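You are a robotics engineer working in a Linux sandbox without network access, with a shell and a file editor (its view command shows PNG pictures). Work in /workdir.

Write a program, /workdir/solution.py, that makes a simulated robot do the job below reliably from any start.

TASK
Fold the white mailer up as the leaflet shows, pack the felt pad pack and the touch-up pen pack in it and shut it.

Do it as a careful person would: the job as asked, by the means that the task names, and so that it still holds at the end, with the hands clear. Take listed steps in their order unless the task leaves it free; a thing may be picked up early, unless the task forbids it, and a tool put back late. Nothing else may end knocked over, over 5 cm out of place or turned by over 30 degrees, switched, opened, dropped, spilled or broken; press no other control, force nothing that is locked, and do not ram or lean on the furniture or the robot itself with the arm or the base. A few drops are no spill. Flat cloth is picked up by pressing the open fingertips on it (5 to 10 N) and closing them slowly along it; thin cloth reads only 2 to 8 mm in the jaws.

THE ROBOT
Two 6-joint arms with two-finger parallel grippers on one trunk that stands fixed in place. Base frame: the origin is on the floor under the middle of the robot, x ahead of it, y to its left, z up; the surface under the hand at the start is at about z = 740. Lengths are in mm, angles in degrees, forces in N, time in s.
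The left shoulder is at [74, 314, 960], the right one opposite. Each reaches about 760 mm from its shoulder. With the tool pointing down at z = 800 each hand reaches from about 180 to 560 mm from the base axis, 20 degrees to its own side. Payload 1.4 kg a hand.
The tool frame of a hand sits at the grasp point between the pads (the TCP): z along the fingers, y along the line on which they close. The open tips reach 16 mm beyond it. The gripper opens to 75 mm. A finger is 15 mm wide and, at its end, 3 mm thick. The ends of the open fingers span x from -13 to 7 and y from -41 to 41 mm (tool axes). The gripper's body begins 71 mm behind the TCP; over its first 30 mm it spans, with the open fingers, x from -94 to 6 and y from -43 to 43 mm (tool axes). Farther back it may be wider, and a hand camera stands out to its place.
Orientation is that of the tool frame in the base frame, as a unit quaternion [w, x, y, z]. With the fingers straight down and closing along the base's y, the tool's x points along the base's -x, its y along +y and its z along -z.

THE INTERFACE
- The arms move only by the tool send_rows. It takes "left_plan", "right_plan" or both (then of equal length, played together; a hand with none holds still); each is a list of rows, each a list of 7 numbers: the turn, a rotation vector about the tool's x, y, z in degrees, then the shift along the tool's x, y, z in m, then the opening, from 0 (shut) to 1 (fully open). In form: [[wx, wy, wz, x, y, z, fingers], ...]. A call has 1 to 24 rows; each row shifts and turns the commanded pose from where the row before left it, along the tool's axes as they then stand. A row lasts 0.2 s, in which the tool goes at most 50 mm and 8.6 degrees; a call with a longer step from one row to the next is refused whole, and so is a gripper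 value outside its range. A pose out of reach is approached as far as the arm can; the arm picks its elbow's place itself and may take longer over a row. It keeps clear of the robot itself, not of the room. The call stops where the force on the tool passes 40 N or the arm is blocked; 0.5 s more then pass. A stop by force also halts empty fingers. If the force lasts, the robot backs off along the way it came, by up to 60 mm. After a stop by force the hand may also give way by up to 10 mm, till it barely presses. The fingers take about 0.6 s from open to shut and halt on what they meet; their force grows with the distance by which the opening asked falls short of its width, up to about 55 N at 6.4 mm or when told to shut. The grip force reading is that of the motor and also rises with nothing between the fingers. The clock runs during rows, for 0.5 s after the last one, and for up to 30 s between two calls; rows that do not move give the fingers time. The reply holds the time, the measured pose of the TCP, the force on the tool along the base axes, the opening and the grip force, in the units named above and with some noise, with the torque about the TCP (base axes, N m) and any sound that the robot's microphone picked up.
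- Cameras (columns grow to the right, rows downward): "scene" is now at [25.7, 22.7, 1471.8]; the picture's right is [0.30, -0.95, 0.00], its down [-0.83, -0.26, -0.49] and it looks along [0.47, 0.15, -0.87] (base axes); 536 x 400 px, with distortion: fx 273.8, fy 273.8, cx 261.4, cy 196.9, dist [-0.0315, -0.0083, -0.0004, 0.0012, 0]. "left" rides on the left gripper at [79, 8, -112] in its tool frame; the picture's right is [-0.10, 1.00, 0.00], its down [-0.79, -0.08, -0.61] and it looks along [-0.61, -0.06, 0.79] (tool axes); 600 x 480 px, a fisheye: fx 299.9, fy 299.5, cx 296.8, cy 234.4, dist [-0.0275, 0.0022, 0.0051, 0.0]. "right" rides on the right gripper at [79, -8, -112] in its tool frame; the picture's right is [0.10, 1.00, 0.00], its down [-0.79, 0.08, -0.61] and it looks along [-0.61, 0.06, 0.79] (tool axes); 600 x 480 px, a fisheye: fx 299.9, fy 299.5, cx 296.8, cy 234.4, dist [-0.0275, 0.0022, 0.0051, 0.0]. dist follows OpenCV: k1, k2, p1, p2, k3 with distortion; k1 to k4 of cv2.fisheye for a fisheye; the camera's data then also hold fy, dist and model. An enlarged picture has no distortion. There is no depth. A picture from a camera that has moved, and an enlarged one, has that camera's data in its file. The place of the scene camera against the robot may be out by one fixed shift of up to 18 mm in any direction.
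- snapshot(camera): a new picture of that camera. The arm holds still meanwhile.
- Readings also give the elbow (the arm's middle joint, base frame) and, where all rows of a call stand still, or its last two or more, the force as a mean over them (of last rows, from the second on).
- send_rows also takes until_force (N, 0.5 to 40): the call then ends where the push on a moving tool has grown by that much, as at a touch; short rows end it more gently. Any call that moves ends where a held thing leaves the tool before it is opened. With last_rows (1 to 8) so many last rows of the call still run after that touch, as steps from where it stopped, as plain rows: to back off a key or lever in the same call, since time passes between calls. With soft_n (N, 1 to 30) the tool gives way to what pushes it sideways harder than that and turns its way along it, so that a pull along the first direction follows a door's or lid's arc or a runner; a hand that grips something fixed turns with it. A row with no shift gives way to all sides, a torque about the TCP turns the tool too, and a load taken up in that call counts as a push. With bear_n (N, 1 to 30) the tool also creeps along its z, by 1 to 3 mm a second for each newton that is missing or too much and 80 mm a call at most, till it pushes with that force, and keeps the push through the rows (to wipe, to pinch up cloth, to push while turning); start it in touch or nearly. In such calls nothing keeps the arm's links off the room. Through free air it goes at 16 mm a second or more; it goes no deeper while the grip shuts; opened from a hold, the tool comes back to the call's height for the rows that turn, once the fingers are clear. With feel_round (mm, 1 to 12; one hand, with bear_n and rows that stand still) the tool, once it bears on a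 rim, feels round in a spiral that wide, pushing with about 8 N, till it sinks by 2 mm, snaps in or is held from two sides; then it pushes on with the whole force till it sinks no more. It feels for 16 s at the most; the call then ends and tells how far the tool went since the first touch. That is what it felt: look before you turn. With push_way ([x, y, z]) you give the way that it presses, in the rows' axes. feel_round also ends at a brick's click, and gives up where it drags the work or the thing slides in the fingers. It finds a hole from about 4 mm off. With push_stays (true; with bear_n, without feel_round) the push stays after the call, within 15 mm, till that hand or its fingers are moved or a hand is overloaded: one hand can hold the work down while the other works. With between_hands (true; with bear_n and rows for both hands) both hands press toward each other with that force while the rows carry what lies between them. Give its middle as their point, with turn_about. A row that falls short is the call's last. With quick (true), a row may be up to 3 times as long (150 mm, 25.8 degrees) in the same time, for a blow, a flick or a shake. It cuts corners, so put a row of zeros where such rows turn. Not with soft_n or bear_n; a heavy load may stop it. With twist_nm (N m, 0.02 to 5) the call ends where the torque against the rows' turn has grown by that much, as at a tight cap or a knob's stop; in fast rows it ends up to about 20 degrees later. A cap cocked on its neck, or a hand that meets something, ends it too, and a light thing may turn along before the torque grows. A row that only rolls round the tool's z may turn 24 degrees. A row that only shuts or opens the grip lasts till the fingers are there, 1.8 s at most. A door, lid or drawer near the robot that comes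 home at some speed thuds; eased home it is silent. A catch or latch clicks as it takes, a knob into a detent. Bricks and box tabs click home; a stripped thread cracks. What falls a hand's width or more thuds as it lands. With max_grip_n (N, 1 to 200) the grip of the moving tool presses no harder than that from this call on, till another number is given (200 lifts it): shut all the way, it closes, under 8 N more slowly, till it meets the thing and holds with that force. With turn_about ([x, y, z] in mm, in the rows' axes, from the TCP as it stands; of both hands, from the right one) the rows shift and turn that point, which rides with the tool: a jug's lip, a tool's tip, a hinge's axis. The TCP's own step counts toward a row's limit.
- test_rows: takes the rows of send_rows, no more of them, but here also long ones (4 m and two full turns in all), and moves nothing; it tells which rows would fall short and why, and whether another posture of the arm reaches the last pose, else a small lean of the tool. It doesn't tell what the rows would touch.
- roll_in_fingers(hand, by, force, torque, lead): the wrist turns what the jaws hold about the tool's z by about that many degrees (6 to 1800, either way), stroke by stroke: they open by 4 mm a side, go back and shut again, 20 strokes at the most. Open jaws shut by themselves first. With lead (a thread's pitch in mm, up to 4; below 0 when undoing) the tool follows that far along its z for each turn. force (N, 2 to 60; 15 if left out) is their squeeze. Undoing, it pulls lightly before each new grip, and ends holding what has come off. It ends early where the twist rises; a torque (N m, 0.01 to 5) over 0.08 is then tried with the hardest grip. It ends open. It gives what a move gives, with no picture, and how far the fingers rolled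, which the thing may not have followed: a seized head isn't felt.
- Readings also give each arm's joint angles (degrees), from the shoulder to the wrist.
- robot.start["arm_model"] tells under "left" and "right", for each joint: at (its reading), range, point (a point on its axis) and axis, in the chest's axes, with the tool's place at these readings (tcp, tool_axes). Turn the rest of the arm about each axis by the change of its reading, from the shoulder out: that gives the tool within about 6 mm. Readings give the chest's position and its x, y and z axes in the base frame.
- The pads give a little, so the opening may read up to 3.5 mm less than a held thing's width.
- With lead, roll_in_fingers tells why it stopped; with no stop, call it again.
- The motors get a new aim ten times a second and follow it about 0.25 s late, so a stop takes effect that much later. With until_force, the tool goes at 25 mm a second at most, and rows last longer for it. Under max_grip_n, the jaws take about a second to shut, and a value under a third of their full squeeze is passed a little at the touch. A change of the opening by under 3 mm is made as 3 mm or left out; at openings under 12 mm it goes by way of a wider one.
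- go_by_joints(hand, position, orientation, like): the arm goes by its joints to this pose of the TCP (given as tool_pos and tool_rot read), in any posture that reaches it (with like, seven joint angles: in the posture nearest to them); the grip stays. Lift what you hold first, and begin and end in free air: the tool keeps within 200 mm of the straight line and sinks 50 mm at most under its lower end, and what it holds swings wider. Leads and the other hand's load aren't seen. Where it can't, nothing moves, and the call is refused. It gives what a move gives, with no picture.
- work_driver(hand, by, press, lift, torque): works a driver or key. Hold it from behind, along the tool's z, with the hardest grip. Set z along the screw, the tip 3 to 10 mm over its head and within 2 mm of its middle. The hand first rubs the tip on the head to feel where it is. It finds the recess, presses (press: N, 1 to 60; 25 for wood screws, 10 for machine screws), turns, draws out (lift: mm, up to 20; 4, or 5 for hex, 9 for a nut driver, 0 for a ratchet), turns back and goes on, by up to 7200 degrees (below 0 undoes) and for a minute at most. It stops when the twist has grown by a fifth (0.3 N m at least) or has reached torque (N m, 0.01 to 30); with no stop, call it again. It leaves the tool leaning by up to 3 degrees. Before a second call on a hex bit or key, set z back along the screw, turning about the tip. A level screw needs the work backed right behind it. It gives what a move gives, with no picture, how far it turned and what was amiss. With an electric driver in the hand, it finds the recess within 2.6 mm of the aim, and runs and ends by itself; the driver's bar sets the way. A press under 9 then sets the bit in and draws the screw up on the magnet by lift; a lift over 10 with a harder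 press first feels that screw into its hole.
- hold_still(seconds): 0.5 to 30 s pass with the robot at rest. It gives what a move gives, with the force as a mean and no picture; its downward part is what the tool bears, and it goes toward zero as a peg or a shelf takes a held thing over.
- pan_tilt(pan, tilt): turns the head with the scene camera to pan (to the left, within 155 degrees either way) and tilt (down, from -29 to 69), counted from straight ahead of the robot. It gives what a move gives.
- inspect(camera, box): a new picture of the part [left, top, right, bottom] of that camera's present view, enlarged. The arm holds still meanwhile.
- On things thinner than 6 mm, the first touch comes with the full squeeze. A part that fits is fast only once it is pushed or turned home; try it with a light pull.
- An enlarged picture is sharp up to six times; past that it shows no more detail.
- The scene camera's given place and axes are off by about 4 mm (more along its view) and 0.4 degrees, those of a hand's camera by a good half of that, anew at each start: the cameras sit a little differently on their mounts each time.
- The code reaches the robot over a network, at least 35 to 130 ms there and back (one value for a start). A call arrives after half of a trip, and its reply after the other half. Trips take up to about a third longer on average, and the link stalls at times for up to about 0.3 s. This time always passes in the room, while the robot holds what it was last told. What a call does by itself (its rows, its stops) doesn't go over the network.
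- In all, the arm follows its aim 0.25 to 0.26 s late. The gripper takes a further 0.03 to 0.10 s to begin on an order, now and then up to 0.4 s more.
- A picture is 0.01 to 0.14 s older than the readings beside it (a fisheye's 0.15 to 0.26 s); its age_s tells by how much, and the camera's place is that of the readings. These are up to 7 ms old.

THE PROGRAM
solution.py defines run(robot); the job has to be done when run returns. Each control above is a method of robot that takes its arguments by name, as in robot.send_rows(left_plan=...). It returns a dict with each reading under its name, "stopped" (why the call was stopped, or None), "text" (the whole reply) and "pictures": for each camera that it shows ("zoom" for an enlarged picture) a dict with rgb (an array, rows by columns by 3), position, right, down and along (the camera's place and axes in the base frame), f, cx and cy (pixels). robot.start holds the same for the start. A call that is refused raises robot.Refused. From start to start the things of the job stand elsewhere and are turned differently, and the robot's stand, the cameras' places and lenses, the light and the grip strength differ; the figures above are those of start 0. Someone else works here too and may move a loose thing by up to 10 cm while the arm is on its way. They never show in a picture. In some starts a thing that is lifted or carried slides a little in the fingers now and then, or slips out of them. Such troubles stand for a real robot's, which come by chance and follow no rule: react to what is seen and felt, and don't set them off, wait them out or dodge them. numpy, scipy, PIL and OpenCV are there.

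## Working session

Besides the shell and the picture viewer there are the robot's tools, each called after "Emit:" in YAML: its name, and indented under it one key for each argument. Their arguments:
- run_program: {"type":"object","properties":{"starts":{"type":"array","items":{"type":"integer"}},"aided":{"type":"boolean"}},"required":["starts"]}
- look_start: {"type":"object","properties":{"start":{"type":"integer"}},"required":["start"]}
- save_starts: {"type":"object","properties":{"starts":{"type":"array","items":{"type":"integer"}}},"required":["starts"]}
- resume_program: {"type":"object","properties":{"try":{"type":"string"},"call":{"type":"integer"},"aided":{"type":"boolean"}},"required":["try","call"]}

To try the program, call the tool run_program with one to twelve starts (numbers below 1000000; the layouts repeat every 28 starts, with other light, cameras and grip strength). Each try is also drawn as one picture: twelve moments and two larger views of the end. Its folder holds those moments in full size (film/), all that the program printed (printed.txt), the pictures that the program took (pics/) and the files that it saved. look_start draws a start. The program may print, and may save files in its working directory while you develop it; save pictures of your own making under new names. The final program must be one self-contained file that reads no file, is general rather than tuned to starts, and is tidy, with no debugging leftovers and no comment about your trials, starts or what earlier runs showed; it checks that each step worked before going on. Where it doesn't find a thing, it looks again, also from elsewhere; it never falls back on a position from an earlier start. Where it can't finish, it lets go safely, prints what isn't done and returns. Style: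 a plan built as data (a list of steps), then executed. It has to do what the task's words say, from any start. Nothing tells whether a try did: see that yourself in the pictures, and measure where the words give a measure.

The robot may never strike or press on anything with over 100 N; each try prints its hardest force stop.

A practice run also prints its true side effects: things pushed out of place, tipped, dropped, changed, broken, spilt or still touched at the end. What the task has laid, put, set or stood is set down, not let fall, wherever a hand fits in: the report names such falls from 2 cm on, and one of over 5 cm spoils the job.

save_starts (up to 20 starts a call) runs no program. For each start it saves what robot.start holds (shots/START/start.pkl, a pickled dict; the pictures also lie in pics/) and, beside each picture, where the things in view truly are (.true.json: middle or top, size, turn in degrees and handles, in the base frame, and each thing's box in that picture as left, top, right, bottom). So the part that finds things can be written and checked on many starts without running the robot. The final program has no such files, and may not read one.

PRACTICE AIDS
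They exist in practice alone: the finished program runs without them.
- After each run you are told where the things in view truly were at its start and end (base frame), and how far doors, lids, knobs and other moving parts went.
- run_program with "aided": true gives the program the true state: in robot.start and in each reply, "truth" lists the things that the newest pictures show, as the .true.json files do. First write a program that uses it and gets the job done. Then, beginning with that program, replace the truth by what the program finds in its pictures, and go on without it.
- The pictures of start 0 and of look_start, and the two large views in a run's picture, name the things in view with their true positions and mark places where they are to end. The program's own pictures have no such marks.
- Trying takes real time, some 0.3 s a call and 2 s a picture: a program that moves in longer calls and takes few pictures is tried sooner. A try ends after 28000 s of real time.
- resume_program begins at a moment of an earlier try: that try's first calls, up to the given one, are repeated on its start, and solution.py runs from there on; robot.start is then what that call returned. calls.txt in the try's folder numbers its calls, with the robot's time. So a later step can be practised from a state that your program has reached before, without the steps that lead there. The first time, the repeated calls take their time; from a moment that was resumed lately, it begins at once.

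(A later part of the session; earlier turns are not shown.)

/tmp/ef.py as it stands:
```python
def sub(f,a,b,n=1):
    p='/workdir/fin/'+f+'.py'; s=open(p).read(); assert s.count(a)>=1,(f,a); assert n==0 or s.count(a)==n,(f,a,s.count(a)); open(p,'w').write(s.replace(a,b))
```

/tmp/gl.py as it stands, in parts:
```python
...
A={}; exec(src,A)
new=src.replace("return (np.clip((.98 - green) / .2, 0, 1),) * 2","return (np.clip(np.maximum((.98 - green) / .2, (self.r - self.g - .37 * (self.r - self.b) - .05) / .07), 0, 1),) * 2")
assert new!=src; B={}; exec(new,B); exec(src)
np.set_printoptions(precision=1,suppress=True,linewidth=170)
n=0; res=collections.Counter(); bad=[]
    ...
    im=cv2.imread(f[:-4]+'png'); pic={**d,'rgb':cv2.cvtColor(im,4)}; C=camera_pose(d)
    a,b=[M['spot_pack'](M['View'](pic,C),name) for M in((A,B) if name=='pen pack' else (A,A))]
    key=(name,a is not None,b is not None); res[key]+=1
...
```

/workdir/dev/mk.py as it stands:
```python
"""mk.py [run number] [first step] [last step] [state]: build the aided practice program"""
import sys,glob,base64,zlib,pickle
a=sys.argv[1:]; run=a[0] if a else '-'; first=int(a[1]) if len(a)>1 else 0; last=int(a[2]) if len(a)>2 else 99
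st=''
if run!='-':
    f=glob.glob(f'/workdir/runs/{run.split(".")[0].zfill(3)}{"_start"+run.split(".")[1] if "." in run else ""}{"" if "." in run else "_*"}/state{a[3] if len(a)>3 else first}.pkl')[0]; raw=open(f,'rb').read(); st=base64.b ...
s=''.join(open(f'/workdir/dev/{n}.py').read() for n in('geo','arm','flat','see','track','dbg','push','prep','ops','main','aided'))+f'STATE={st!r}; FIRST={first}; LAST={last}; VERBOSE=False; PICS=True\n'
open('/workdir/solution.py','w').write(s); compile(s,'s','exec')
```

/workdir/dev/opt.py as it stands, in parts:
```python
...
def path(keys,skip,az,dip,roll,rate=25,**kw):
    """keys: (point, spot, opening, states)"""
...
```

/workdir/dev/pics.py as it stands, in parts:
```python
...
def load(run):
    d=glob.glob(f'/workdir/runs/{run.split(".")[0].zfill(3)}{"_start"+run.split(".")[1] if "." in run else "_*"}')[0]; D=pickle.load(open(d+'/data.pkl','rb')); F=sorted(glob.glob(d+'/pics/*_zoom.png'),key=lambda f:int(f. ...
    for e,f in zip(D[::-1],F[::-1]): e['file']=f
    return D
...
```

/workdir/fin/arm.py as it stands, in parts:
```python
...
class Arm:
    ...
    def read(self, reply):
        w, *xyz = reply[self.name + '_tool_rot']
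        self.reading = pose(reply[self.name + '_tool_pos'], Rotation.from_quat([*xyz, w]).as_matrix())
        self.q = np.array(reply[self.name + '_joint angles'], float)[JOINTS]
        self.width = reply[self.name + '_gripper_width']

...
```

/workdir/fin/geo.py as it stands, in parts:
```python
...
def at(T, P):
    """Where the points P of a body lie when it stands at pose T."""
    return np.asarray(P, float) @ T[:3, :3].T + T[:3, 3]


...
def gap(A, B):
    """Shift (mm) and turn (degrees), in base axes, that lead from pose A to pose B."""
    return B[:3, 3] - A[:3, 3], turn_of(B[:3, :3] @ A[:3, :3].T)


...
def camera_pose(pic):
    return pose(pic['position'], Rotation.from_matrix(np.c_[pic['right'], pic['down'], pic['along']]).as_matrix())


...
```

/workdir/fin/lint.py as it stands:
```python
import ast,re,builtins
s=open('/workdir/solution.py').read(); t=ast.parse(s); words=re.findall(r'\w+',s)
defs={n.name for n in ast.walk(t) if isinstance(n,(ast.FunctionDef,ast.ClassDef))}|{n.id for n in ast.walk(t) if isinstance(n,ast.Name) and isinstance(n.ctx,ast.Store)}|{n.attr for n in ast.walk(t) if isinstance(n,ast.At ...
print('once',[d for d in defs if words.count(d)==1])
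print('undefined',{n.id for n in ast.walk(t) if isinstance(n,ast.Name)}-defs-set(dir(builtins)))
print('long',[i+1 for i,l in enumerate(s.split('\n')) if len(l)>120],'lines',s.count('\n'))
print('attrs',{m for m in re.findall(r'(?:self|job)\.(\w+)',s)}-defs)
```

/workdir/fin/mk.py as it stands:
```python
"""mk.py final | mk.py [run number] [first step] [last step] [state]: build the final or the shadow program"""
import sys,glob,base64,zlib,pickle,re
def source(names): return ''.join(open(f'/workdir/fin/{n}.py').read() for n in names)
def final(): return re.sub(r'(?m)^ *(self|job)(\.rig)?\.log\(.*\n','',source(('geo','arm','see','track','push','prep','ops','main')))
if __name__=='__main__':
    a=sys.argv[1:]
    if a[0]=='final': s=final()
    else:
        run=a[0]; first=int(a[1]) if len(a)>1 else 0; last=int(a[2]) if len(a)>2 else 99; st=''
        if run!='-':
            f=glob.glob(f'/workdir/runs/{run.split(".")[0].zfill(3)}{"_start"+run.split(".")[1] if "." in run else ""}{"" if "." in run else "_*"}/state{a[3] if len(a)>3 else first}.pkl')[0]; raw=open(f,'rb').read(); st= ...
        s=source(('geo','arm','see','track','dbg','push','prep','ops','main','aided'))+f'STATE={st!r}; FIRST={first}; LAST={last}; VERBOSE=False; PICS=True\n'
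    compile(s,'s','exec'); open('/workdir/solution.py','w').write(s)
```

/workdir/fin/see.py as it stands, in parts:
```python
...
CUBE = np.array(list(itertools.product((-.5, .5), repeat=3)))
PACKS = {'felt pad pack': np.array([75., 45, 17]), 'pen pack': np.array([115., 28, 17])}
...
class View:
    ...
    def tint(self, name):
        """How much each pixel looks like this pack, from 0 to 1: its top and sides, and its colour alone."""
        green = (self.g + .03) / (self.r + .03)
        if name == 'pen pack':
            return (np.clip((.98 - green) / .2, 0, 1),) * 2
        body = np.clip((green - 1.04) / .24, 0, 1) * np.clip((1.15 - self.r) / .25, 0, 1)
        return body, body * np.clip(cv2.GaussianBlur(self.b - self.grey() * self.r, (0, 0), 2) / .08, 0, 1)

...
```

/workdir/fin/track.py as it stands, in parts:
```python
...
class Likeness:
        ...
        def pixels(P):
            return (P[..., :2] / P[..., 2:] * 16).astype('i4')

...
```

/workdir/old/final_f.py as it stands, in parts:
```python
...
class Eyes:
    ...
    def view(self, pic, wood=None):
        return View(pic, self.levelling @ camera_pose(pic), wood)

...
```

View /tmp/m.png

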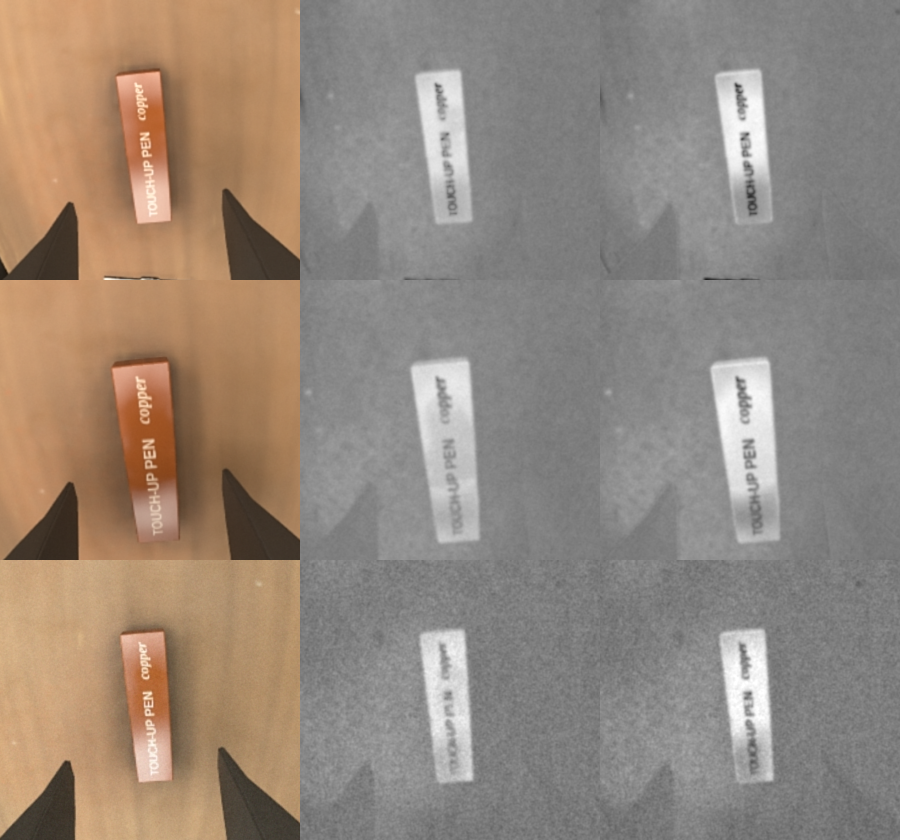

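```bash
cd /workdir/fin; sed -i 's/- .37 \* (self.r - self.b) - .05) \/ .07)/- .4 * (self.r - self.b) - .04) \/ .04)/' /tmp/gl.py; cat >> /tmp/gl.py <<'EOF'
res=collections.Counter()
fs=sorted(glob.glob('/workdir/runs/13[38]_start*/pics/*_scene.json'))
for f in fs[::6]:
    d=json.load(open(f)); im=cv2.imread(f[:-4]+'png'); pic={**d,'rgb':cv2.cvtColor(im,4)}; C=camera_pose(d)
    a,b=[M['spot_pack'](M['View'](pic,C),'pen pack') for M in(A,B)]
    key=(a is not None,b is not None); res[key]+=1
    if key[0]!=key[1]: print(f[14:-5],key,(a if b is None else b)[:2,3])
    elif key[0] and np.linalg.norm(gap(a,b)[0])>2.5: print(f[14:-5],gap(a,b)[0])
print(res)
EOF
OMP_NUM_THREADS=1 timeout 570 python /tmp/gl.py
```

```text
133_start72/pics/059_left (False, True)
133_start72/pics/065_left (False, True)
133_start72/pics/068_left (False, True)
138_start72/pics/060_left (False, True)
138_start72/pics/066_left (False, True)
138_start72/pics/079_left (False, True)
138_start72/pics/085_left (False, True)
138_start72/pics/088_left [ -1.4 -38.1   0. ]
138_start72/pics/095_left (False, True)
138_start72/pics/100_left (False, True)
138_start72/pics/103_left [ -1.4 -37.4   0. ]
138_start75/pics/503_left [9.3 0.  0. ]
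138_start75/pics/505_left [12.6 -0.7  0. ]
138_start79/pics/059_left (False, True)
138_start79/pics/065_left (False, True)
138_start82/pics/060_left [ 1.4 -4.4  0. ]
Counter({('pen pack', True, True): 74, ('felt pad pack', True, True): 44, ('pen pack', False, True): 11})
Counter({(True, True): 60, (False, False): 10})
```

```bash
cd /workdir/fin; cat > /tmp/gl3.py <<'EOF'
exec(open('/tmp/gl.py').read().split('n=0;')[0])
ims=[]
for f in ('138_start75/pics/503','138_start75/pics/505','138_start82/pics/060'):
    f='/workdir/runs/'+f+'_left.'; d=json.load(open(f+'json')); im=cv2.imread(f+'png'); pic={**d,'rgb':cv2.cvtColor(im,4)}; C=camera_pose(d); o=im.copy()
    for M,c in((A,(255,0,0)),(B,(0,255,0))):
        v=M['View'](pic,C); P=M['spot_pack'](v,'pen pack')
        for u in v.pixels(at(P,CUBE*PACKS['pen pack'])): cv2.circle(o,tuple(u.round().astype(int)),2,c,-1)
    ims.append(np.vstack([o[:300,120:450],cv2.cvtColor((v.tint('pen pack')[0]*255).astype('u1'),8)[:300,120:450]]))
cv2.imwrite('/tmp/m.png',np.hstack(ims))
EOF
python /tmp/gl3.py
```

```text
(no output)
```

View /tmp/m.png

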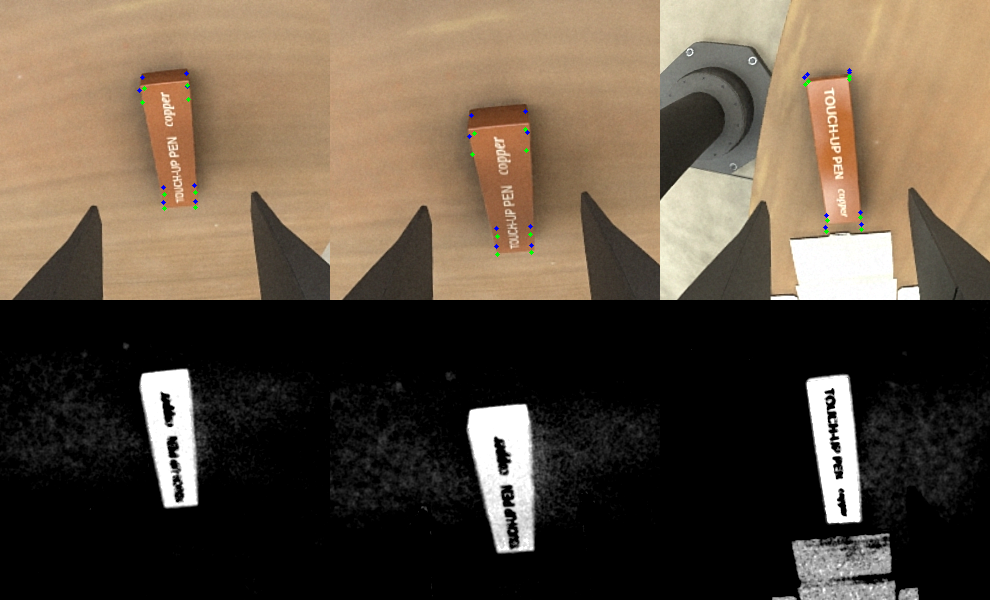

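```bash
cd /workdir; cat > /tmp/e5.py <<'EOF'
import sys; sys.path.insert(0,'/tmp')
from ef import sub
sub('see','''        """How much each pixel looks like this pack, from 0 to 1: its top and sides, and its colour alone."""''','''        """How much each pixel looks like this pack, from 0 to 1: its top and sides, and its colour alone.
        Glare turns the pen pack pink by adding white, to which one mix of the colours is blind."""''')
sub('see','''        green = (self.g + .03) / (self.r + .03)
        if name == 'pen pack':
            return (np.clip((.98 - green) / .2, 0, 1),) * 2
''','''        green = self.green
        if name == 'pen pack':
            pink = np.minimum((.6 * self.r - self.g + .4 * self.b - .04) / .04, (1.17 - green) / .07)
            return (np.clip(np.maximum((.98 - green) / .2, pink), 0, 1),) * 2
''')
sub('see','''        self.white = np.clip((self.b - 1.25) / .45, 0, 1)
''','''        self.white, self.green = np.clip((self.b - 1.25) / .45, 0, 1), (self.g + .03) / (self.r + .03)
''')
sub('see',"colour = view.tint(name)[0] > .7 if name","colour = view.green < .84 if name")
sub('see','''        green = self.green
        if name == 'pen pack':
            pink = np.minimum((.6 * self.r - self.g + .4 * self.b - .04) / .04, (1.17 - green) / .07)
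            return (np.clip(np.maximum((.98 - green) / .2, pink), 0, 1),) * 2
        body = np.clip((green - 1.04)''','''        if name == 'pen pack':
            pink = np.minimum((.6 * self.r - self.g + .4 * self.b - .04) / .04, (1.17 - self.green) / .07)
            return (np.clip(np.maximum((.98 - self.green) / .2, pink), 0, 1),) * 2
        body = np.clip((self.green - 1.04)''')
EOF
python /tmp/e5.py; grep -n "tint(" fin/*.py | grep -v "def " | cut -c1-120; cd fin; python - <<'EOF'
s=open('/tmp/gl.py').read()
a=s.index('A={}'); b=s.index('np.set_print')
s=s[:a]+"A={}; exec(open('/workdir/old/final_f.py').read(),A); B={}; exec(src,B); exec(src)\n"+s[b:]
s=s.replace("for f in fs[::6]:","for f in [f for f in fs if int(f[-14:-11])>380]+fs[3::12]:").replace("name=='pen pack' else (A,A)","1 else 0")
open('/tmp/gl.py','w').write(s)
EOF
OMP_NUM_THREADS=1 timeout 570 python /tmp/gl.py
```

```text
fin/see.py:109:    size, (body, colour) = PACKS[name], view.tint(name)
fin/track.py:47:    packs = (view.tint('pen pack')[0] > .6) | (view.tint('felt pad pack')[1] > .6) & (view.r < .5)
133_start72/pics/059_left (False, True)
133_start72/pics/065_left (False, True)
133_start72/pics/068_left (False, True)
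138_start72/pics/060_left (False, True)
138_start72/pics/066_left (False, True)
138_start72/pics/079_left (False, True)
138_start72/pics/085_left (False, True)
138_start72/pics/088_left [ -1.4 -38.1   0. ]
138_start72/pics/095_left (False, True)
138_start72/pics/100_left (False, True)
138_start72/pics/103_left [ -1.4 -37.4   0. ]
138_start75/pics/503_left [9.3 0.  0. ]
138_start75/pics/505_left [12.6 -0.7  0. ]
138_start79/pics/059_left (False, True)
138_start79/pics/065_left (False, True)
Counter({('pen pack', True, True): 74, ('felt pad pack', True, True): 44, ('pen pack', False, True): 11})
Counter({(True, True): 73, (False, False): 5})
```

```bash
cd /workdir; sed -i "s/(view.tint('pen pack')\[0\] > .6)/(view.green < .86)/" fin/track.py; python fin/mk.py final; python fin/lint.py; diff old/final_f.py solution.py; cp solution.py old/final_g.py
```

```text
once []
undefined set()
long [] lines 2052
attrs set()
533c533
<         self.white = np.clip((self.b - 1.25) / .45, 0, 1)
---
>         self.white, self.green = np.clip((self.b - 1.25) / .45, 0, 1), (self.g + .03) / (self.r + .03)
551,552c551,552
<         """How much each pixel looks like this pack, from 0 to 1: its top and sides, and its colour alone."""
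<         green = (self.g + .03) / (self.r + .03)
---
>         """How much each pixel looks like this pack, from 0 to 1: its top and sides, and its colour alone.
>         Glare turns the pen pack pink by adding white, to which one mix of the colours is blind."""
554,555c554,556
<             return (np.clip((.98 - green) / .2, 0, 1),) * 2
<         body = np.clip((green - 1.04) / .24, 0, 1) * np.clip((1.15 - self.r) / .25, 0, 1)
---
>             pink = np.minimum((.6 * self.r - self.g + .4 * self.b - .04) / .04, (1.17 - self.green) / .07)
>             return (np.clip(np.maximum((.98 - self.green) / .2, pink), 0, 1),) * 2
>         body = np.clip((self.green - 1.04) / .24, 0, 1) * np.clip((1.15 - self.r) / .25, 0, 1)
616c617
<     colour = view.tint(name)[0] > .7 if name == 'pen pack' else view.b > 1.45 * view.grey() * (view.r + .02)
---
>     colour = view.green < .84 if name == 'pen pack' else view.b > 1.45 * view.grey() * (view.r + .02)
750c751
<     packs = (view.tint('pen pack')[0] > .6) | (view.tint('felt pad pack')[1] > .6) & (view.r < .5)
---
>     packs = (view.green < .86) | (view.tint('felt pad pack')[1] > .6) & (view.r < .5)
```

Emit:
run_program:
  starts: [86,87,88,89,90,91,92,93,94,95,96,97]

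```text
start 86: the program ran to its end; ended at 1242 s after 545 calls; force stops 0; side effects: none; picture: runs/139_start86/film.png
truly, at the start (base frame, mm): white mailer middle [473.0, 109.0, 741.0], turned 153.0 degrees; felt pad pack middle [327.0, -202.0, 748.0], turned 114.0 degrees; white mailer inside top [471.0, 105.0, 743.0], turned 153.0 degrees; touch-up pen pack middle [601.0, 351.0, 748.0], turned -141.0 degrees; white mailer tuck flap middle [364.0, -100.0, 741.0], turned to -0.0 degrees (shut 90.0, open 0.0); white mailer lid middle [399.0, -33.0, 741.0], turned to -0.0 degrees (shut 90.0, open 0.0); white mailer right lid wing middle [307.0, 14.0, 741.0], turned to 0.0 degrees (shut 90.0, open 0.0); white mailer back wall middle [435.0, 37.0, 741.0], turned to -0.0 degrees (shut 90.0, open 0.0); white mailer left lid wing middle [490.0, -81.0, 741.0], turned to 0.0 degrees (shut 90.0, open 0.0); white mailer right back ear middle [336.0, 90.0, 741.0], turned to 0.0 degrees (shut 90.0, open 0.0); white mailer left back ear middle [536.0, -13.0, 741.0], turned to 0.0 degrees (shut 90.0, open 0.0); white mailer right outer wall middle [364.0, 165.0, 741.0], turned to -0.0 degrees (shut 90.0, open 0.0); white mailer right wall top middle [335.0, 180.0, 741.0], turned to -0.0 degrees (shut 90.0, open 0.0); white mailer right inner wall middle [307.0, 194.0, 741.0], turned to -0.0 degrees (shut 90.0, open 0.0); white mailer left outer wall middle [581.0, 52.0, 741.0], turned to -0.0 degrees (shut 90.0, open 0.0); white mailer left wall top middle [610.0, 37.0, 741.0], turned to -0.0 degrees (shut 90.0, open 0.0)
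truly, at the end (base frame, mm): white mailer middle [431.0, 7.0, 741.0], turned -92.0 degrees; touch-up pen pack middle [420.0, 8.0, 751.0], turned 86.0 degrees; white mailer left front ear middle [405.0, 98.0, 769.0], turned to 89.5 degrees (shut 90.0, open 0.0); white mailer left wall top middle [434.0, 97.0, 800.0], turned to 80.7 degrees (shut 90.0, open 0.0); white mailer left outer wall middle [434.0, 100.0, 771.0], turned to 89.6 degrees (shut 90.0, open 0.0); white mailer left inner wall middle [434.0, 93.0, 772.0], turned to 98.5 degrees (shut 90.0, open 0.0); white mailer left lid wing middle [435.0, 89.0, 776.0], turned to 89.0 degrees (shut 90.0, open 0.0); white mailer right wall top middle [427.0, -83.0, 800.0], turned to 84.8 degrees (shut 90.0, open 0.0); white mailer right outer wall middle [427.0, -87.0, 771.0], turned to 89.5 degrees (shut 90.0, open 0.0); white mailer right inner wall middle [427.0, -79.0, 772.0], turned to 94.4 degrees (shut 90.0, open 0.0); white mailer right lid wing middle [429.0, -75.0, 776.0], turned to 89.0 degrees (shut 90.0, open 0.0); white mailer right back ear middle [456.0, -84.0, 769.0], turned to 89.5 degrees (shut 90.0, open 0.0)
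truly, parts that move: white mailer tuck flap turns from 90 (shut) to 0 (open) degrees: -0 at the start, -0 to 144.7 on the way, 88.1 at the end; white mailer lid turns from 90 (shut) to 0 (open) degrees: -0 at the start, -2.5 to 91.5 on the way, 91.5 at the end; white mailer right lid wing turns from 90 (shut) to 0 (open) degrees: 0 at the start, 0 to 149 on the way, 89 at the end; white mailer back wall turns from 90 (shut) to 0 (open) degrees: -0 at the start, -0 to 147.5 on the way, 91.2 at the end; white mailer left lid wing turns from 90 (shut) to 0 (open) degrees: 0 at the start, -15.8 to 150.5 on the way, 89 at the end; white mailer right back ear turns from 90 (shut) to 0 (open) degrees: 0 at the start, -27.5 to 172 on the way, 89.5 at the end; white mailer left back ear turns from 90 (shut) to 0 (open) degrees: 0 at the start, -27.5 to 172 on the way, 89.5 at the end; white mailer right outer wall turns from 90 (shut) to 0 (open) degrees: -0 at the start, -0.5 to 90.6 on the way, 89.5 at the end
The mailer is folded, packed and shut.

start 87: the program ran to its end; ended at 1290 s after 578 calls; force stops 0; side effects: none; picture: runs/139_start87/film.png
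truly, at the start (base frame, mm): white mailer middle [491.0, -15.0, 741.0], turned -90.0 degrees; felt pad pack middle [324.0, -464.0, 748.0], turned 105.0 degrees; white mailer inside top [495.0, -15.0, 743.0], turned -90.0 degrees; touch-up pen pack middle [476.0, 286.0, 748.0], turned -143.0 degrees; white mailer left front ear middle [413.0, 98.0, 741.0], turned to -0.0 degrees (shut 90.0, open 0.0); white mailer front wall middle [411.0, -15.0, 741.0], turned to 0.0 degrees (shut 90.0, open 0.0); white mailer left wall top middle [492.0, 140.0, 741.0], turned to -0.0 degrees (shut 90.0, open 0.0); white mailer left outer wall middle [492.0, 107.0, 741.0], turned to -0.0 degrees (shut 90.0, open 0.0); white mailer left inner wall middle [492.0, 171.0, 741.0], turned to -0.0 degrees (shut 90.0, open 0.0); white mailer left back ear middle [571.0, 97.0, 741.0], turned to 0.0 degrees (shut 90.0, open 0.0); white mailer right front ear middle [411.0, -127.0, 741.0], turned to -0.0 degrees (shut 90.0, open 0.0); white mailer back wall middle [572.0, -16.0, 741.0], turned to -0.0 degrees (shut 90.0, open 0.0); white mailer right outer wall middle [490.0, -138.0, 741.0], turned to -0.0 degrees (shut 90.0, open 0.0); white mailer left lid wing middle [651.0, 87.0, 741.0], turned to 0.0 degrees (shut 90.0, open 0.0); white mailer right wall top middle [490.0, -170.0, 741.0], turned to -0.0 degrees (shut 90.0, open 0.0); mailer leaflet middle [643.0, -448.0, 873.0], turned -85.0 degrees
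truly, at the end (base frame, mm): white mailer middle [428.0, 10.0, 741.0], turned -90.0 degrees; touch-up pen pack middle [413.0, 7.0, 751.0], turned 89.0 degrees; white mailer left front ear middle [398.0, 100.0, 769.0], turned to 89.4 degrees (shut 90.0, open 0.0); white mailer left wall top middle [428.0, 100.0, 800.0], turned to 85.4 degrees (shut 90.0, open 0.0); white mailer left outer wall middle [428.0, 104.0, 771.0], turned to 89.5 degrees (shut 90.0, open 0.0); mailer leaflet middle [643.0, -448.0, 873.0], turned -85.0 degrees; white mailer left inner wall middle [428.0, 96.0, 772.0], turned to 93.8 degrees (shut 90.0, open 0.0); white mailer left lid wing middle [429.0, 92.0, 776.0], turned to 89.6 degrees (shut 90.0, open 0.0); white mailer right wall top middle [428.0, -80.0, 800.0], turned to 81.1 degrees (shut 90.0, open 0.0); white mailer right front ear middle [399.0, -80.0, 769.0], turned to 89.5 degrees (shut 90.0, open 0.0); white mailer right outer wall middle [428.0, -83.0, 771.0], turned to 89.6 degrees (shut 90.0, open 0.0); white mailer right inner wall middle [428.0, -76.0, 772.0], turned to 98.1 degrees (shut 90.0, open 0.0); white mailer right lid wing middle [429.0, -72.0, 776.0], turned to 89.0 degrees (shut 90.0, open 0.0); white mailer right back ear middle [457.0, -80.0, 769.0], turned to 89.5 degrees (shut 90.0, open 0.0)
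truly, parts that move: white mailer left front ear turns from 90 (shut) to 0 (open) degrees: -0 at the start, -24.3 to 171.4 on the way, 89.4 at the end; white mailer front wall turns from 90 (shut) to 0 (open) degrees: 0 at the start, 0 to 145 on the way, 89.3 at the end; white mailer left wall top turns from 90 (shut) to 0 (open) degrees: -0 at the start, -0 to 98.6 on the way, 85.4 at the end; white mailer left outer wall turns from 90 (shut) to 0 (open) degrees: -0 at the start, -0.1 to 90.5 on the way, 89.5 at the end; white mailer left inner wall turns from 90 (shut) to 0 (open) degrees: -0 at the start, -0 to 120.1 on the way, 93.8 at the end; white mailer left back ear turns from 90 (shut) to 0 (open) degrees: 0 at the start, -27.8 to 170.8 on the way, 89.4 at the end; white mailer right front ear turns from 90 (shut) to 0 (open) degrees: -0 at the start, -24.3 to 172 on the way, 89.5 at the end; white mailer back wall turns from 90 (shut) to 0 (open) degrees: -0 at the start, -0 to 148 on the way, 91.2 at the end
The mailer is folded, packed and shut.

start 88: the program ran to its end; ended at 542 s after 448 calls; force stops 0; side effects: none; picture: runs/139_start88/film.png
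truly, at the start (base frame, mm): white mailer middle [335.0, 17.0, 741.0], turned 24.0 degrees; felt pad pack middle [380.0, -392.0, 748.0], turned 9.0 degrees; white mailer inside top [334.0, 21.0, 743.0], turned 24.0 degrees; touch-up pen pack middle [486.0, 346.0, 748.0], turned 169.0 degrees; white mailer left front ear middle [264.0, -101.0, 741.0], turned to -0.0 degrees (shut 90.0, open 0.0); white mailer front wall middle [367.0, -56.0, 741.0], turned to 0.0 degrees (shut 90.0, open 0.0); white mailer lid middle [271.0, 163.0, 741.0], turned to -0.0 degrees (shut 90.0, open 0.0); white mailer back wall middle [303.0, 91.0, 741.0], turned to -0.0 degrees (shut 90.0, open 0.0); white mailer left outer wall middle [223.0, -32.0, 741.0], turned to -0.0 degrees (shut 90.0, open 0.0); white mailer left wall top middle [193.0, -45.0, 741.0], turned to -0.0 degrees (shut 90.0, open 0.0); white mailer right lid wing middle [365.0, 205.0, 741.0], turned to 0.0 degrees (shut 90.0, open 0.0); white mailer tuck flap middle [241.0, 232.0, 741.0], turned to -0.0 degrees (shut 90.0, open 0.0); white mailer right back ear middle [406.0, 135.0, 741.0], turned to 0.0 degrees (shut 90.0, open 0.0); white mailer left inner wall middle [165.0, -58.0, 741.0], turned to -0.0 degrees (shut 90.0, open 0.0); white mailer left lid wing middle [177.0, 122.0, 741.0], turned to 0.0 degrees (shut 90.0, open 0.0); white mailer left back ear middle [200.0, 44.0, 741.0], turned to 0.0 degrees (shut 90.0, open 0.0)
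truly, at the end (base frame, mm): white mailer middle [257.0, 177.0, 742.0], turned 0.0 degrees; felt pad pack middle [380.0, -392.0, 748.0], turned 9.0 degrees; white mailer inside top [257.0, 181.0, 743.0], turned 0.0 degrees; touch-up pen pack middle [407.0, 420.0, 748.0], turned 176.0 degrees; white mailer tuck flap middle [257.0, 412.0, 742.0], turned to -0.0 degrees (shut 90.0, open 0.0); white mailer lid middle [257.0, 336.0, 741.0], turned to 0.0 degrees (shut 90.0, open 0.0); white mailer right lid wing middle [360.0, 337.0, 742.0], turned to 0.0 degrees (shut 90.0, open 0.0); white mailer back wall middle [257.0, 258.0, 742.0], turned to -0.0 degrees (shut 90.0, open 0.0); white mailer right back ear middle [370.0, 256.0, 742.0], turned to 0.6 degrees (shut 90.0, open 0.0); white mailer left outer wall middle [135.0, 177.0, 741.0], turned to -0.2 degrees (shut 90.0, open 0.0); white mailer right outer wall middle [380.0, 177.0, 742.0], turned to 0.0 degrees (shut 90.0, open 0.0); white mailer right wall top middle [412.0, 177.0, 742.0], turned to -0.0 degrees (shut 90.0, open 0.0); white mailer right inner wall middle [444.0, 177.0, 742.0], turned to 0.0 degrees (shut 90.0, open 0.0); white mailer front wall middle [257.0, 97.0, 742.0], turned to -0.0 degrees (shut 90.0, open 0.0); white mailer left front ear middle [145.0, 98.0, 742.0], turned to 0.0 degrees (shut 90.0, open 0.0); white mailer right front ear middle [370.0, 98.0, 742.0], turned to 0.0 degrees (shut 90.0, open 0.0)
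truly, parts that move: white mailer left front ear turns from 90 (shut) to 0 (open) degrees: -0 at the start, -0 to -0 on the way, 0 at the end; white mailer front wall turns from 90 (shut) to 0 (open) degrees: 0 at the start, 0 to 0 on the way, -0 at the end; white mailer lid turns from 90 (shut) to 0 (open) degrees: -0 at the start, -0 to -0 on the way, 0 at the end; white mailer back wall turns from 90 (shut) to 0 (open) degrees: -0 at the start, -0 to -0 on the way, -0 at the end; white mailer left outer wall turns from 90 (shut) to 0 (open) degrees: -0 at the start, -0.2 to -0 on the way, -0.2 at the end; white mailer left wall top turns from 90 (shut) to 0 (open) degrees: -0 at the start, -0 to -0 on the way, -0 at the end; white mailer right lid wing turns from 90 (shut) to 0 (open) degrees: 0 at the start, 0 to 0 on the way, 0 at the end; white mailer tuck flap turns from 90 (shut) to 0 (open) degrees: -0 at the start, -0 to -0 on the way, -0 at the end
slide the mailer between the hands: the mailer does not follow the fingers
slide the mailer between the hands: the mailer lies out of reach
slide the mailer between the hands: the mailer lies out of reach
slide the mailer between the hands: the mailer lies out of reach
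slide the mailer between the hands: the mailer lies out of reach
slide the mailer between the hands: the mailer lies out of reach
Not done: slide the mailer between the hands; calibrate the arms there; lay the felt pad pack aside; lay the pen pack aside; raise the front wall; fold the front wall up; raise the back wall; fold the back wall up; bend the left wing back; bend the right wing back; fold the left front ear in; fold the left back ear in; fold the right front ear in; fold the right back ear in; square the front wall; square the back wall; lift the right flap; roll the right flap over; lift the left flap; roll the left flap over; pack the felt pad pack; pack the pen pack; fold the tuck in; fold the right wing in; fold the left wing in; shut the lid

start 89: the program ran to its end; ended at 1304 s after 548 calls; force stops 0; side effects: none; picture: runs/139_start89/film.png
truly, at the start (base frame, mm): white mailer middle [447.0, 50.0, 741.0], turned 22.0 degrees; felt pad pack middle [486.0, -395.0, 748.0], turned 175.0 degrees; white mailer inside top [445.0, 53.0, 743.0], turned 22.0 degrees; touch-up pen pack middle [675.0, 275.0, 748.0], turned 46.0 degrees; white mailer tuck flap middle [359.0, 267.0, 741.0], turned to -0.0 degrees (shut 90.0, open 0.0); mailer leaflet middle [674.0, -412.0, 873.0], turned -91.0 degrees; white mailer right lid wing middle [483.0, 236.0, 741.0], turned to 0.0 degrees (shut 90.0, open 0.0); white mailer lid middle [387.0, 198.0, 741.0], turned to -0.0 degrees (shut 90.0, open 0.0); white mailer left lid wing middle [292.0, 159.0, 741.0], turned to 0.0 degrees (shut 90.0, open 0.0)
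truly, at the end (base frame, mm): white mailer middle [444.0, 20.0, 741.0], turned -84.0 degrees; white mailer inside top [448.0, 21.0, 743.0], turned -84.0 degrees; touch-up pen pack middle [428.0, 15.0, 751.0], turned -86.0 degrees; white mailer left wall top middle [436.0, 110.0, 800.0], turned to 85.2 degrees (shut 90.0, open 0.0); white mailer left front ear middle [406.0, 107.0, 769.0], turned to 89.4 degrees (shut 90.0, open 0.0); white mailer left outer wall middle [435.0, 113.0, 771.0], turned to 89.5 degrees (shut 90.0, open 0.0); white mailer left inner wall middle [436.0, 106.0, 772.0], turned to 94.1 degrees (shut 90.0, open 0.0); white mailer left lid wing middle [437.0, 102.0, 776.0], turned to 90.3 degrees (shut 90.0, open 0.0); mailer leaflet middle [674.0, -412.0, 873.0], turned -91.0 degrees; white mailer right wall top middle [453.0, -70.0, 800.0], turned to 84.1 degrees (shut 90.0, open 0.0); white mailer right outer wall middle [453.0, -73.0, 771.0], turned to 89.5 degrees (shut 90.0, open 0.0)
truly, parts that move: white mailer tuck flap turns from 90 (shut) to 0 (open) degrees: -0 at the start, -0 to 146.1 on the way, 88.1 at the end; white mailer right lid wing turns from 90 (shut) to 0 (open) degrees: 0 at the start, 0 to 144.4 on the way, 89 at the end; white mailer lid turns from 90 (shut) to 0 (open) degrees: -0 at the start, -29.8 to 91.5 on the way, 91.5 at the end; white mailer left lid wing turns from 90 (shut) to 0 (open) degrees: 0 at the start, 0 to 154.1 on the way, 90.3 at the end; white mailer back wall turns from 90 (shut) to 0 (open) degrees: -0 at the start, -0 to 147.6 on the way, 91.2 at the end; white mailer left back ear turns from 90 (shut) to 0 (open) degrees: 0 at the start, -27.7 to 169 on the way, 89.5 at the end; white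 mailer right back ear turns from 90 (shut) to 0 (open) degrees: 0 at the start, -27.7 to 172 on the way, 89.5 at the end; white mailer left front ear turns from 90 (shut) to 0 (open) degrees: -0 at the start, -22.9 to 172 on the way, 89.4 at the end
pack the felt pad pack: the felt pad pack was moved, or the fingers missed it
The mailer is folded, packed and shut.

start 90: the program ran to its end; ended at 591 s after 208 calls; force stops 0; side effects: none; picture: runs/139_start90/film.png
truly, at the start (base frame, mm): white mailer middle [450.0, -19.0, 741.0], turned -83.0 degrees; felt pad pack middle [523.0, -312.0, 748.0], turned -80.0 degrees; white mailer inside top [454.0, -18.0, 743.0], turned -83.0 degrees; touch-up pen pack middle [541.0, 303.0, 748.0], turned -81.0 degrees; white mailer left front ear middle [359.0, 84.0, 741.0], turned to -0.0 degrees (shut 90.0, open 0.0); white mailer left wall top middle [432.0, 135.0, 741.0], turned to -0.0 degrees (shut 90.0, open 0.0); white mailer left inner wall middle [429.0, 166.0, 741.0], turned to -0.0 degrees (shut 90.0, open 0.0); white mailer left outer wall middle [436.0, 103.0, 741.0], turned to -0.0 degrees (shut 90.0, open 0.0); white mailer front wall middle [370.0, -28.0, 741.0], turned to 0.0 degrees (shut 90.0, open 0.0); white mailer left back ear middle [516.0, 102.0, 741.0], turned to 0.0 degrees (shut 90.0, open 0.0); white mailer back wall middle [530.0, -9.0, 741.0], turned to -0.0 degrees (shut 90.0, open 0.0); white mailer right front ear middle [385.0, -139.0, 741.0], turned to -0.0 degrees (shut 90.0, open 0.0); white mailer left lid wing middle [597.0, 102.0, 741.0], turned to 0.0 degrees (shut 90.0, open 0.0); white mailer right outer wall middle [464.0, -140.0, 741.0],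 turned to -0.0 degrees (shut 90.0, open 0.0); white mailer lid middle [609.0, 0.0, 741.0], turned to -0.0 degrees (shut 90.0, open 0.0); white mailer right wall top middle [468.0, -172.0, 741.0], turned to -0.0 degrees (shut 90.0, open 0.0)
truly, at the end (base frame, mm): white mailer middle [449.0, 39.0, 742.0], turned -90.0 degrees; felt pad pack middle [419.0, -363.0, 748.0], turned 0.0 degrees; white mailer inside top [453.0, 39.0, 743.0], turned -90.0 degrees; touch-up pen pack middle [412.0, 446.0, 748.0], turned 0.0 degrees; white mailer left inner wall middle [448.0, 225.0, 742.0], turned to -0.0 degrees (shut 90.0, open 0.0); white mailer left front ear middle [390.0, 150.0, 769.0], turned to -15.8 degrees (shut 90.0, open 0.0); white mailer left wall top middle [448.0, 194.0, 742.0], turned to -0.0 degrees (shut 90.0, open 0.0); white mailer right inner wall middle [451.0, -147.0, 742.0], turned to -0.0 degrees (shut 90.0, open 0.0); white mailer right front ear middle [392.0, -73.0, 769.0], turned to -15.8 degrees (shut 90.0, open 0.0); white mailer left outer wall middle [448.0, 162.0, 742.0], turned to 0.0 degrees (shut 90.0, open 0.0); white mailer right wall top middle [451.0, -116.0, 742.0], turned to -0.0 degrees (shut 90.0, open 0.0); white mailer right outer wall middle [450.0, -83.0, 742.0], turned to 0.0 degrees (shut 90.0, open 0.0); white mailer left back ear middle [522.0, 152.0, 758.0], turned to 0.1 degrees (shut 90.0, open 0.0)
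truly, parts that move: white mailer left front ear turns from 90 (shut) to 0 (open) degrees: -0 at the start, -31.4 to -0 on the way, -15.8 at the end; white mailer left wall top turns from 90 (shut) to 0 (open) degrees: -0 at the start, -0 to -0 on the way, -0 at the end; white mailer left inner wall turns from 90 (shut) to 0 (open) degrees: -0 at the start, -0 to -0 on the way, -0 at the end; white mailer left outer wall turns from 90 (shut) to 0 (open) degrees: -0 at the start, -0 to 0.2 on the way, 0 at the end; white mailer front wall turns from 90 (shut) to 0 (open) degrees: 0 at the start, 0 to 147.7 on the way, 88.2 at the end; white mailer left back ear turns from 90 (shut) to 0 (open) degrees: 0 at the start, 0 to 0.1 on the way, 0.1 at the end; white mailer back wall turns from 90 (shut) to 0 (open) degrees: -0 at the start, -0 to 82.9 on the way, 37.8 at the end; white mailer right front ear turns from 90 (shut) to 0 (open) degrees: -0 at the start, -31.4 to -0 on the way, -15.8 at the end
Not done: fold the front wall up; raise the back wall; fold the back wall up; bend the left wing back; bend the right wing back; fold the left front ear in; fold the left back ear in; fold the right front ear in; fold the right back ear in; square the front wall; square the back wall; lift the right flap; roll the right flap over; lift the left flap; roll the left flap over; pack the felt pad pack; pack the pen pack; fold the tuck in; fold the right wing in; fold the left wing in; shut the lid

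start 91: the program ran to its end; ended at 1352 s after 551 calls; force stops 0; side effects: none; picture: runs/139_start91/film.png
truly, at the start (base frame, mm): white mailer middle [498.0, 96.0, 741.0], turned 123.0 degrees; felt pad pack middle [422.0, -271.0, 748.0], turned -177.0 degrees; white mailer inside top [494.0, 94.0, 743.0], turned 123.0 degrees; touch-up pen pack middle [623.0, 360.0, 748.0], turned -136.0 degrees; white mailer tuck flap middle [300.0, -31.0, 741.0], turned to -0.0 degrees (shut 90.0, open 0.0); white mailer lid middle [363.0, 10.0, 741.0], turned to -0.0 degrees (shut 90.0, open 0.0); white mailer left lid wing middle [419.0, -77.0, 741.0], turned to 0.0 degrees (shut 90.0, open 0.0); white mailer right lid wing middle [307.0, 97.0, 741.0], turned to 0.0 degrees (shut 90.0, open 0.0); white mailer back wall middle [430.0, 52.0, 741.0], turned to -0.0 degrees (shut 90.0, open 0.0); white mailer left back ear middle [492.0, -41.0, 741.0], turned to 0.0 degrees (shut 90.0, open 0.0); white mailer right back ear middle [370.0, 148.0, 741.0], turned to 0.0 degrees (shut 90.0, open 0.0); white mailer right inner wall middle [397.0, 253.0, 741.0], turned to 0.0 degrees (shut 90.0, open 0.0); white mailer left outer wall middle [564.0, -7.0, 741.0], turned to -0.0 degrees (shut 90.0, open 0.0); white mailer left wall top middle [581.0, -34.0, 741.0], turned to -0.0 degrees (shut 90.0, open 0.0); white mailer right wall top middle [414.0, 226.0, 741.0], turned to -0.0 degrees (shut 90.0, open 0.0); white mailer right outer wall middle [431.0, 199.0, 741.0], turned to -0.0 degrees (shut 90.0, open 0.0)
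truly, at the end (base frame, mm): white mailer middle [395.0, 17.0, 741.0], turned -91.0 degrees; touch-up pen pack middle [379.0, 16.0, 751.0], turned 88.0 degrees; white mailer left wall top middle [396.0, 107.0, 800.0], turned to 81.8 degrees (shut 90.0, open 0.0); white mailer left front ear middle [366.0, 107.0, 769.0], turned to 89.4 degrees (shut 90.0, open 0.0); white mailer left outer wall middle [396.0, 110.0, 771.0], turned to 89.6 degrees (shut 90.0, open 0.0); white mailer left inner wall middle [396.0, 103.0, 772.0], turned to 97.4 degrees (shut 90.0, open 0.0); white mailer left lid wing middle [396.0, 97.0, 777.0], turned to 94.4 degrees (shut 90.0, open 0.0); white mailer right wall top middle [394.0, -73.0, 800.0], turned to 81.6 degrees (shut 90.0, open 0.0); white mailer right outer wall middle [393.0, -77.0, 771.0], turned to 89.6 degrees (shut 90.0, open 0.0); white mailer right inner wall middle [394.0, -69.0, 772.0], turned to 97.6 degrees (shut 90.0, open 0.0); white mailer right lid wing middle [395.0, -65.0, 777.0], turned to 89.3 degrees (shut 90.0, open 0.0); white mailer right back ear middle [422.0, -73.0, 769.0], turned to 89.5 degrees (shut 90.0, open 0.0)
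truly, parts that move: white mailer tuck flap turns from 90 (shut) to 0 (open) degrees: -0 at the start, -0 to 146.8 on the way, 88.6 at the end; white mailer lid turns from 90 (shut) to 0 (open) degrees: -0 at the start, -3 to 91.5 on the way, 91 at the end; white mailer left lid wing turns from 90 (shut) to 0 (open) degrees: 0 at the start, -15.8 to 161.2 on the way, 94.4 at the end; white mailer right lid wing turns from 90 (shut) to 0 (open) degrees: 0 at the start, 0 to 153.7 on the way, 89.3 at the end; white mailer back wall turns from 90 (shut) to 0 (open) degrees: -0 at the start, -0 to 146.4 on the way, 91.1 at the end; white mailer left back ear turns from 90 (shut) to 0 (open) degrees: 0 at the start, -24.1 to 172 on the way, 89.5 at the end; white mailer right back ear turns from 90 (shut) to 0 (open) degrees: 0 at the start, -24.1 to 172 on the way, 89.5 at the end; white mailer right inner wall turns from 90 (shut) to 0 (open) degrees: 0 at the start, 0 to 105.6 on the way, 97.6 at the end
The mailer is folded, packed and shut.

start 92: the program ran to its end; ended at 1122 s after 478 calls; force stops 0; side effects: none; picture: runs/139_start92/film.png
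truly, at the start (base frame, mm): white mailer middle [368.0, -78.0, 741.0], turned -70.0 degrees; felt pad pack middle [332.0, -386.0, 748.0], turned -94.0 degrees; white mailer inside top [371.0, -77.0, 743.0], turned -70.0 degrees; touch-up pen pack middle [351.0, 264.0, 748.0], turned 157.0 degrees; white mailer left front ear middle [254.0, 0.0, 741.0], turned to -0.0 degrees (shut 90.0, open 0.0); white mailer left outer wall middle [325.0, 37.0, 741.0], turned to -0.0 degrees (shut 90.0, open 0.0); white mailer left wall top middle [314.0, 67.0, 741.0], turned to -0.0 degrees (shut 90.0, open 0.0); white mailer left inner wall middle [303.0, 96.0, 741.0], turned to -0.0 degrees (shut 90.0, open 0.0); white mailer left back ear middle [403.0, 55.0, 741.0], turned to 0.0 degrees (shut 90.0, open 0.0); white mailer front wall middle [292.0, -106.0, 741.0], turned to 0.0 degrees (shut 90.0, open 0.0); white mailer right front ear middle [333.0, -211.0, 741.0], turned to -0.0 degrees (shut 90.0, open 0.0); white mailer right outer wall middle [410.0, -193.0, 741.0], turned to -0.0 degrees (shut 90.0, open 0.0); white mailer right wall top middle [422.0, -223.0, 741.0], turned to -0.0 degrees (shut 90.0, open 0.0); white mailer right inner wall middle [432.0, -253.0, 741.0], turned to -0.0 degrees (shut 90.0, open 0.0); white mailer back wall middle [443.0, -50.0, 741.0], turned to -0.0 degrees (shut 90.0, open 0.0); white mailer left lid wing middle [482.0, 74.0, 741.0], turned to 0.0 degrees (shut 90.0, open 0.0)
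truly, at the end (base frame, mm): white mailer middle [435.0, 27.0, 741.0], turned -88.0 degrees; touch-up pen pack middle [421.0, 26.0, 751.0], turned 91.0 degrees; white mailer left wall top middle [432.0, 117.0, 800.0], turned to 81.0 degrees (shut 90.0, open 0.0); white mailer left front ear middle [403.0, 116.0, 769.0], turned to 89.4 degrees (shut 90.0, open 0.0); mailer leaflet middle [643.0, -402.0, 873.0], turned -85.0 degrees; white mailer left outer wall middle [432.0, 120.0, 771.0], turned to 89.6 degrees (shut 90.0, open 0.0); white mailer left inner wall middle [432.0, 113.0, 772.0], turned to 98.2 degrees (shut 90.0, open 0.0); white mailer left lid wing middle [434.0, 109.0, 776.0], turned to 89.0 degrees (shut 90.0, open 0.0); white mailer right wall top middle [438.0, -63.0, 800.0], turned to 80.7 degrees (shut 90.0, open 0.0); white mailer right front ear middle [409.0, -64.0, 769.0], turned to 89.5 degrees (shut 90.0, open 0.0); white mailer right outer wall middle [438.0, -67.0, 771.0], turned to 89.6 degrees (shut 90.0, open 0.0); white mailer right inner wall middle [438.0, -60.0, 772.0], turned to 98.5 degrees (shut 90.0, open 0.0); white mailer right lid wing middle [439.0, -55.0, 776.0], turned to 89.0 degrees (shut 90.0, open 0.0); white mailer right back ear middle [466.0, -62.0, 769.0], turned to 89.5 degrees (shut 90.0, open 0.0)
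truly, parts that move: white mailer left front ear turns from 90 (shut) to 0 (open) degrees: -0 at the start, -20.4 to 171.1 on the way, 89.4 at the end; white mailer left outer wall turns from 90 (shut) to 0 (open) degrees: -0 at the start, -0 to 90.4 on the way, 89.6 at the end; white mailer left wall top turns from 90 (shut) to 0 (open) degrees: -0 at the start, -0 to 98.7 on the way, 81 at the end; white mailer left inner wall turns from 90 (shut) to 0 (open) degrees: -0 at the start, -0 to 110.3 on the way, 98.2 at the end; white mailer left back ear turns from 90 (shut) to 0 (open) degrees: 0 at the start, -25 to 170 on the way, 89.4 at the end; white mailer front wall turns from 90 (shut) to 0 (open) degrees: 0 at the start, 0 to 143.6 on the way, 89.3 at the end; white mailer right front ear turns from 90 (shut) to 0 (open) degrees: -0 at the start, -20.4 to 172 on the way, 89.5 at the end; white mailer right outer wall turns from 90 (shut) to 0 (open) degrees: -0 at the start, -0.8 to 90.6 on the way, 89.6 at the end
The mailer is folded, packed and shut.

start 93: the program ran to its end; ended at 1330 s after 625 calls; force stops 0; side effects: none; picture: runs/139_start93/film.png
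truly, at the start (base frame, mm): white mailer middle [406.0, 30.0, 741.0], turned 34.0 degrees; felt pad pack middle [514.0, -190.0, 748.0], turned -66.0 degrees; white mailer inside top [404.0, 33.0, 743.0], turned 34.0 degrees; touch-up pen pack middle [343.0, 349.0, 748.0], turned 40.0 degrees; white mailer lid middle [317.0, 162.0, 741.0], turned to -0.0 degrees (shut 90.0, open 0.0); white mailer right lid wing middle [402.0, 220.0, 741.0], turned to 0.0 degrees (shut 90.0, open 0.0); white mailer tuck flap middle [275.0, 225.0, 741.0], turned to -0.0 degrees (shut 90.0, open 0.0); white mailer back wall middle [361.0, 97.0, 741.0], turned to -0.0 degrees (shut 90.0, open 0.0); white mailer right back ear middle [455.0, 158.0, 741.0], turned to 0.0 degrees (shut 90.0, open 0.0); white mailer left lid wing middle [231.0, 105.0, 741.0], turned to 0.0 degrees (shut 90.0, open 0.0); white mailer left back ear middle [268.0, 33.0, 741.0], turned to 0.0 degrees (shut 90.0, open 0.0); white mailer right outer wall middle [507.0, 99.0, 741.0], turned to -0.0 degrees (shut 90.0, open 0.0); white mailer right wall top middle [534.0, 117.0, 741.0], turned to -0.0 degrees (shut 90.0, open 0.0); white mailer right inner wall middle [560.0, 134.0, 741.0], turned to -0.0 degrees (shut 90.0, open 0.0); white mailer left outer wall middle [304.0, -39.0, 741.0], turned to -0.0 degrees (shut 90.0, open 0.0); white mailer front wall middle [451.0, -36.0, 741.0], turned to 0.0 degrees (shut 90.0, open 0.0)
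truly, at the end (base frame, mm): white mailer middle [434.0, 36.0, 741.0], turned -86.0 degrees; touch-up pen pack middle [421.0, 34.0, 751.0], turned -89.0 degrees; white mailer left wall top middle [428.0, 126.0, 800.0], turned to 85.0 degrees (shut 90.0, open 0.0); white mailer left front ear middle [399.0, 124.0, 769.0], turned to 89.5 degrees (shut 90.0, open 0.0); white mailer left outer wall middle [428.0, 129.0, 771.0], turned to 89.5 degrees (shut 90.0, open 0.0); white mailer left inner wall middle [428.0, 122.0, 772.0], turned to 94.3 degrees (shut 90.0, open 0.0); white mailer left lid wing middle [430.0, 118.0, 776.0], turned to 90.3 degrees (shut 90.0, open 0.0); white mailer right wall top middle [440.0, -54.0, 800.0], turned to 82.4 degrees (shut 90.0, open 0.0); white mailer front wall middle [382.0, 33.0, 770.0], turned to 89.1 degrees (shut 90.0, open 0.0); white mailer tuck flap middle [385.0, 33.0, 769.0], turned to 88.2 degrees (shut 90.0, open 0.0)
truly, parts that move: white mailer lid turns from 90 (shut) to 0 (open) degrees: -0 at the start, -3.3 to 91.4 on the way, 91.4 at the end; white mailer right lid wing turns from 90 (shut) to 0 (open) degrees: 0 at the start, 0 to 150.6 on the way, 89 at the end; white mailer tuck flap turns from 90 (shut) to 0 (open) degrees: -0 at the start, -0 to 145.8 on the way, 88.2 at the end; white mailer back wall turns from 90 (shut) to 0 (open) degrees: -0 at the start, -0 to 148 on the way, 91.3 at the end; white mailer right back ear turns from 90 (shut) to 0 (open) degrees: 0 at the start, -27.8 to 172 on the way, 89.4 at the end; white mailer left lid wing turns from 90 (shut) to 0 (open) degrees: 0 at the start, -16.2 to 154.4 on the way, 90.3 at the end; white mailer left back ear turns from 90 (shut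) to 0 (open) degrees: 0 at the start, -27.8 to 170 on the way, 89.5 at the end; white mailer right outer wall turns from 90 (shut) to 0 (open) degrees: -0 at the start, -0.8 to 90.6 on the way, 89.6 at the end
pack the felt pad pack: the felt pad pack was moved, or the fingers missed it
pack the pen pack: stopped in row 11 (left hand): the held thing left the tool; the commanded pose is now the measured one
The mailer is folded, packed and shut.

start 94: the program ran to its end; ended at 116 s after 89 calls; force stops 0; side effects: none; picture: runs/139_start94/film.png
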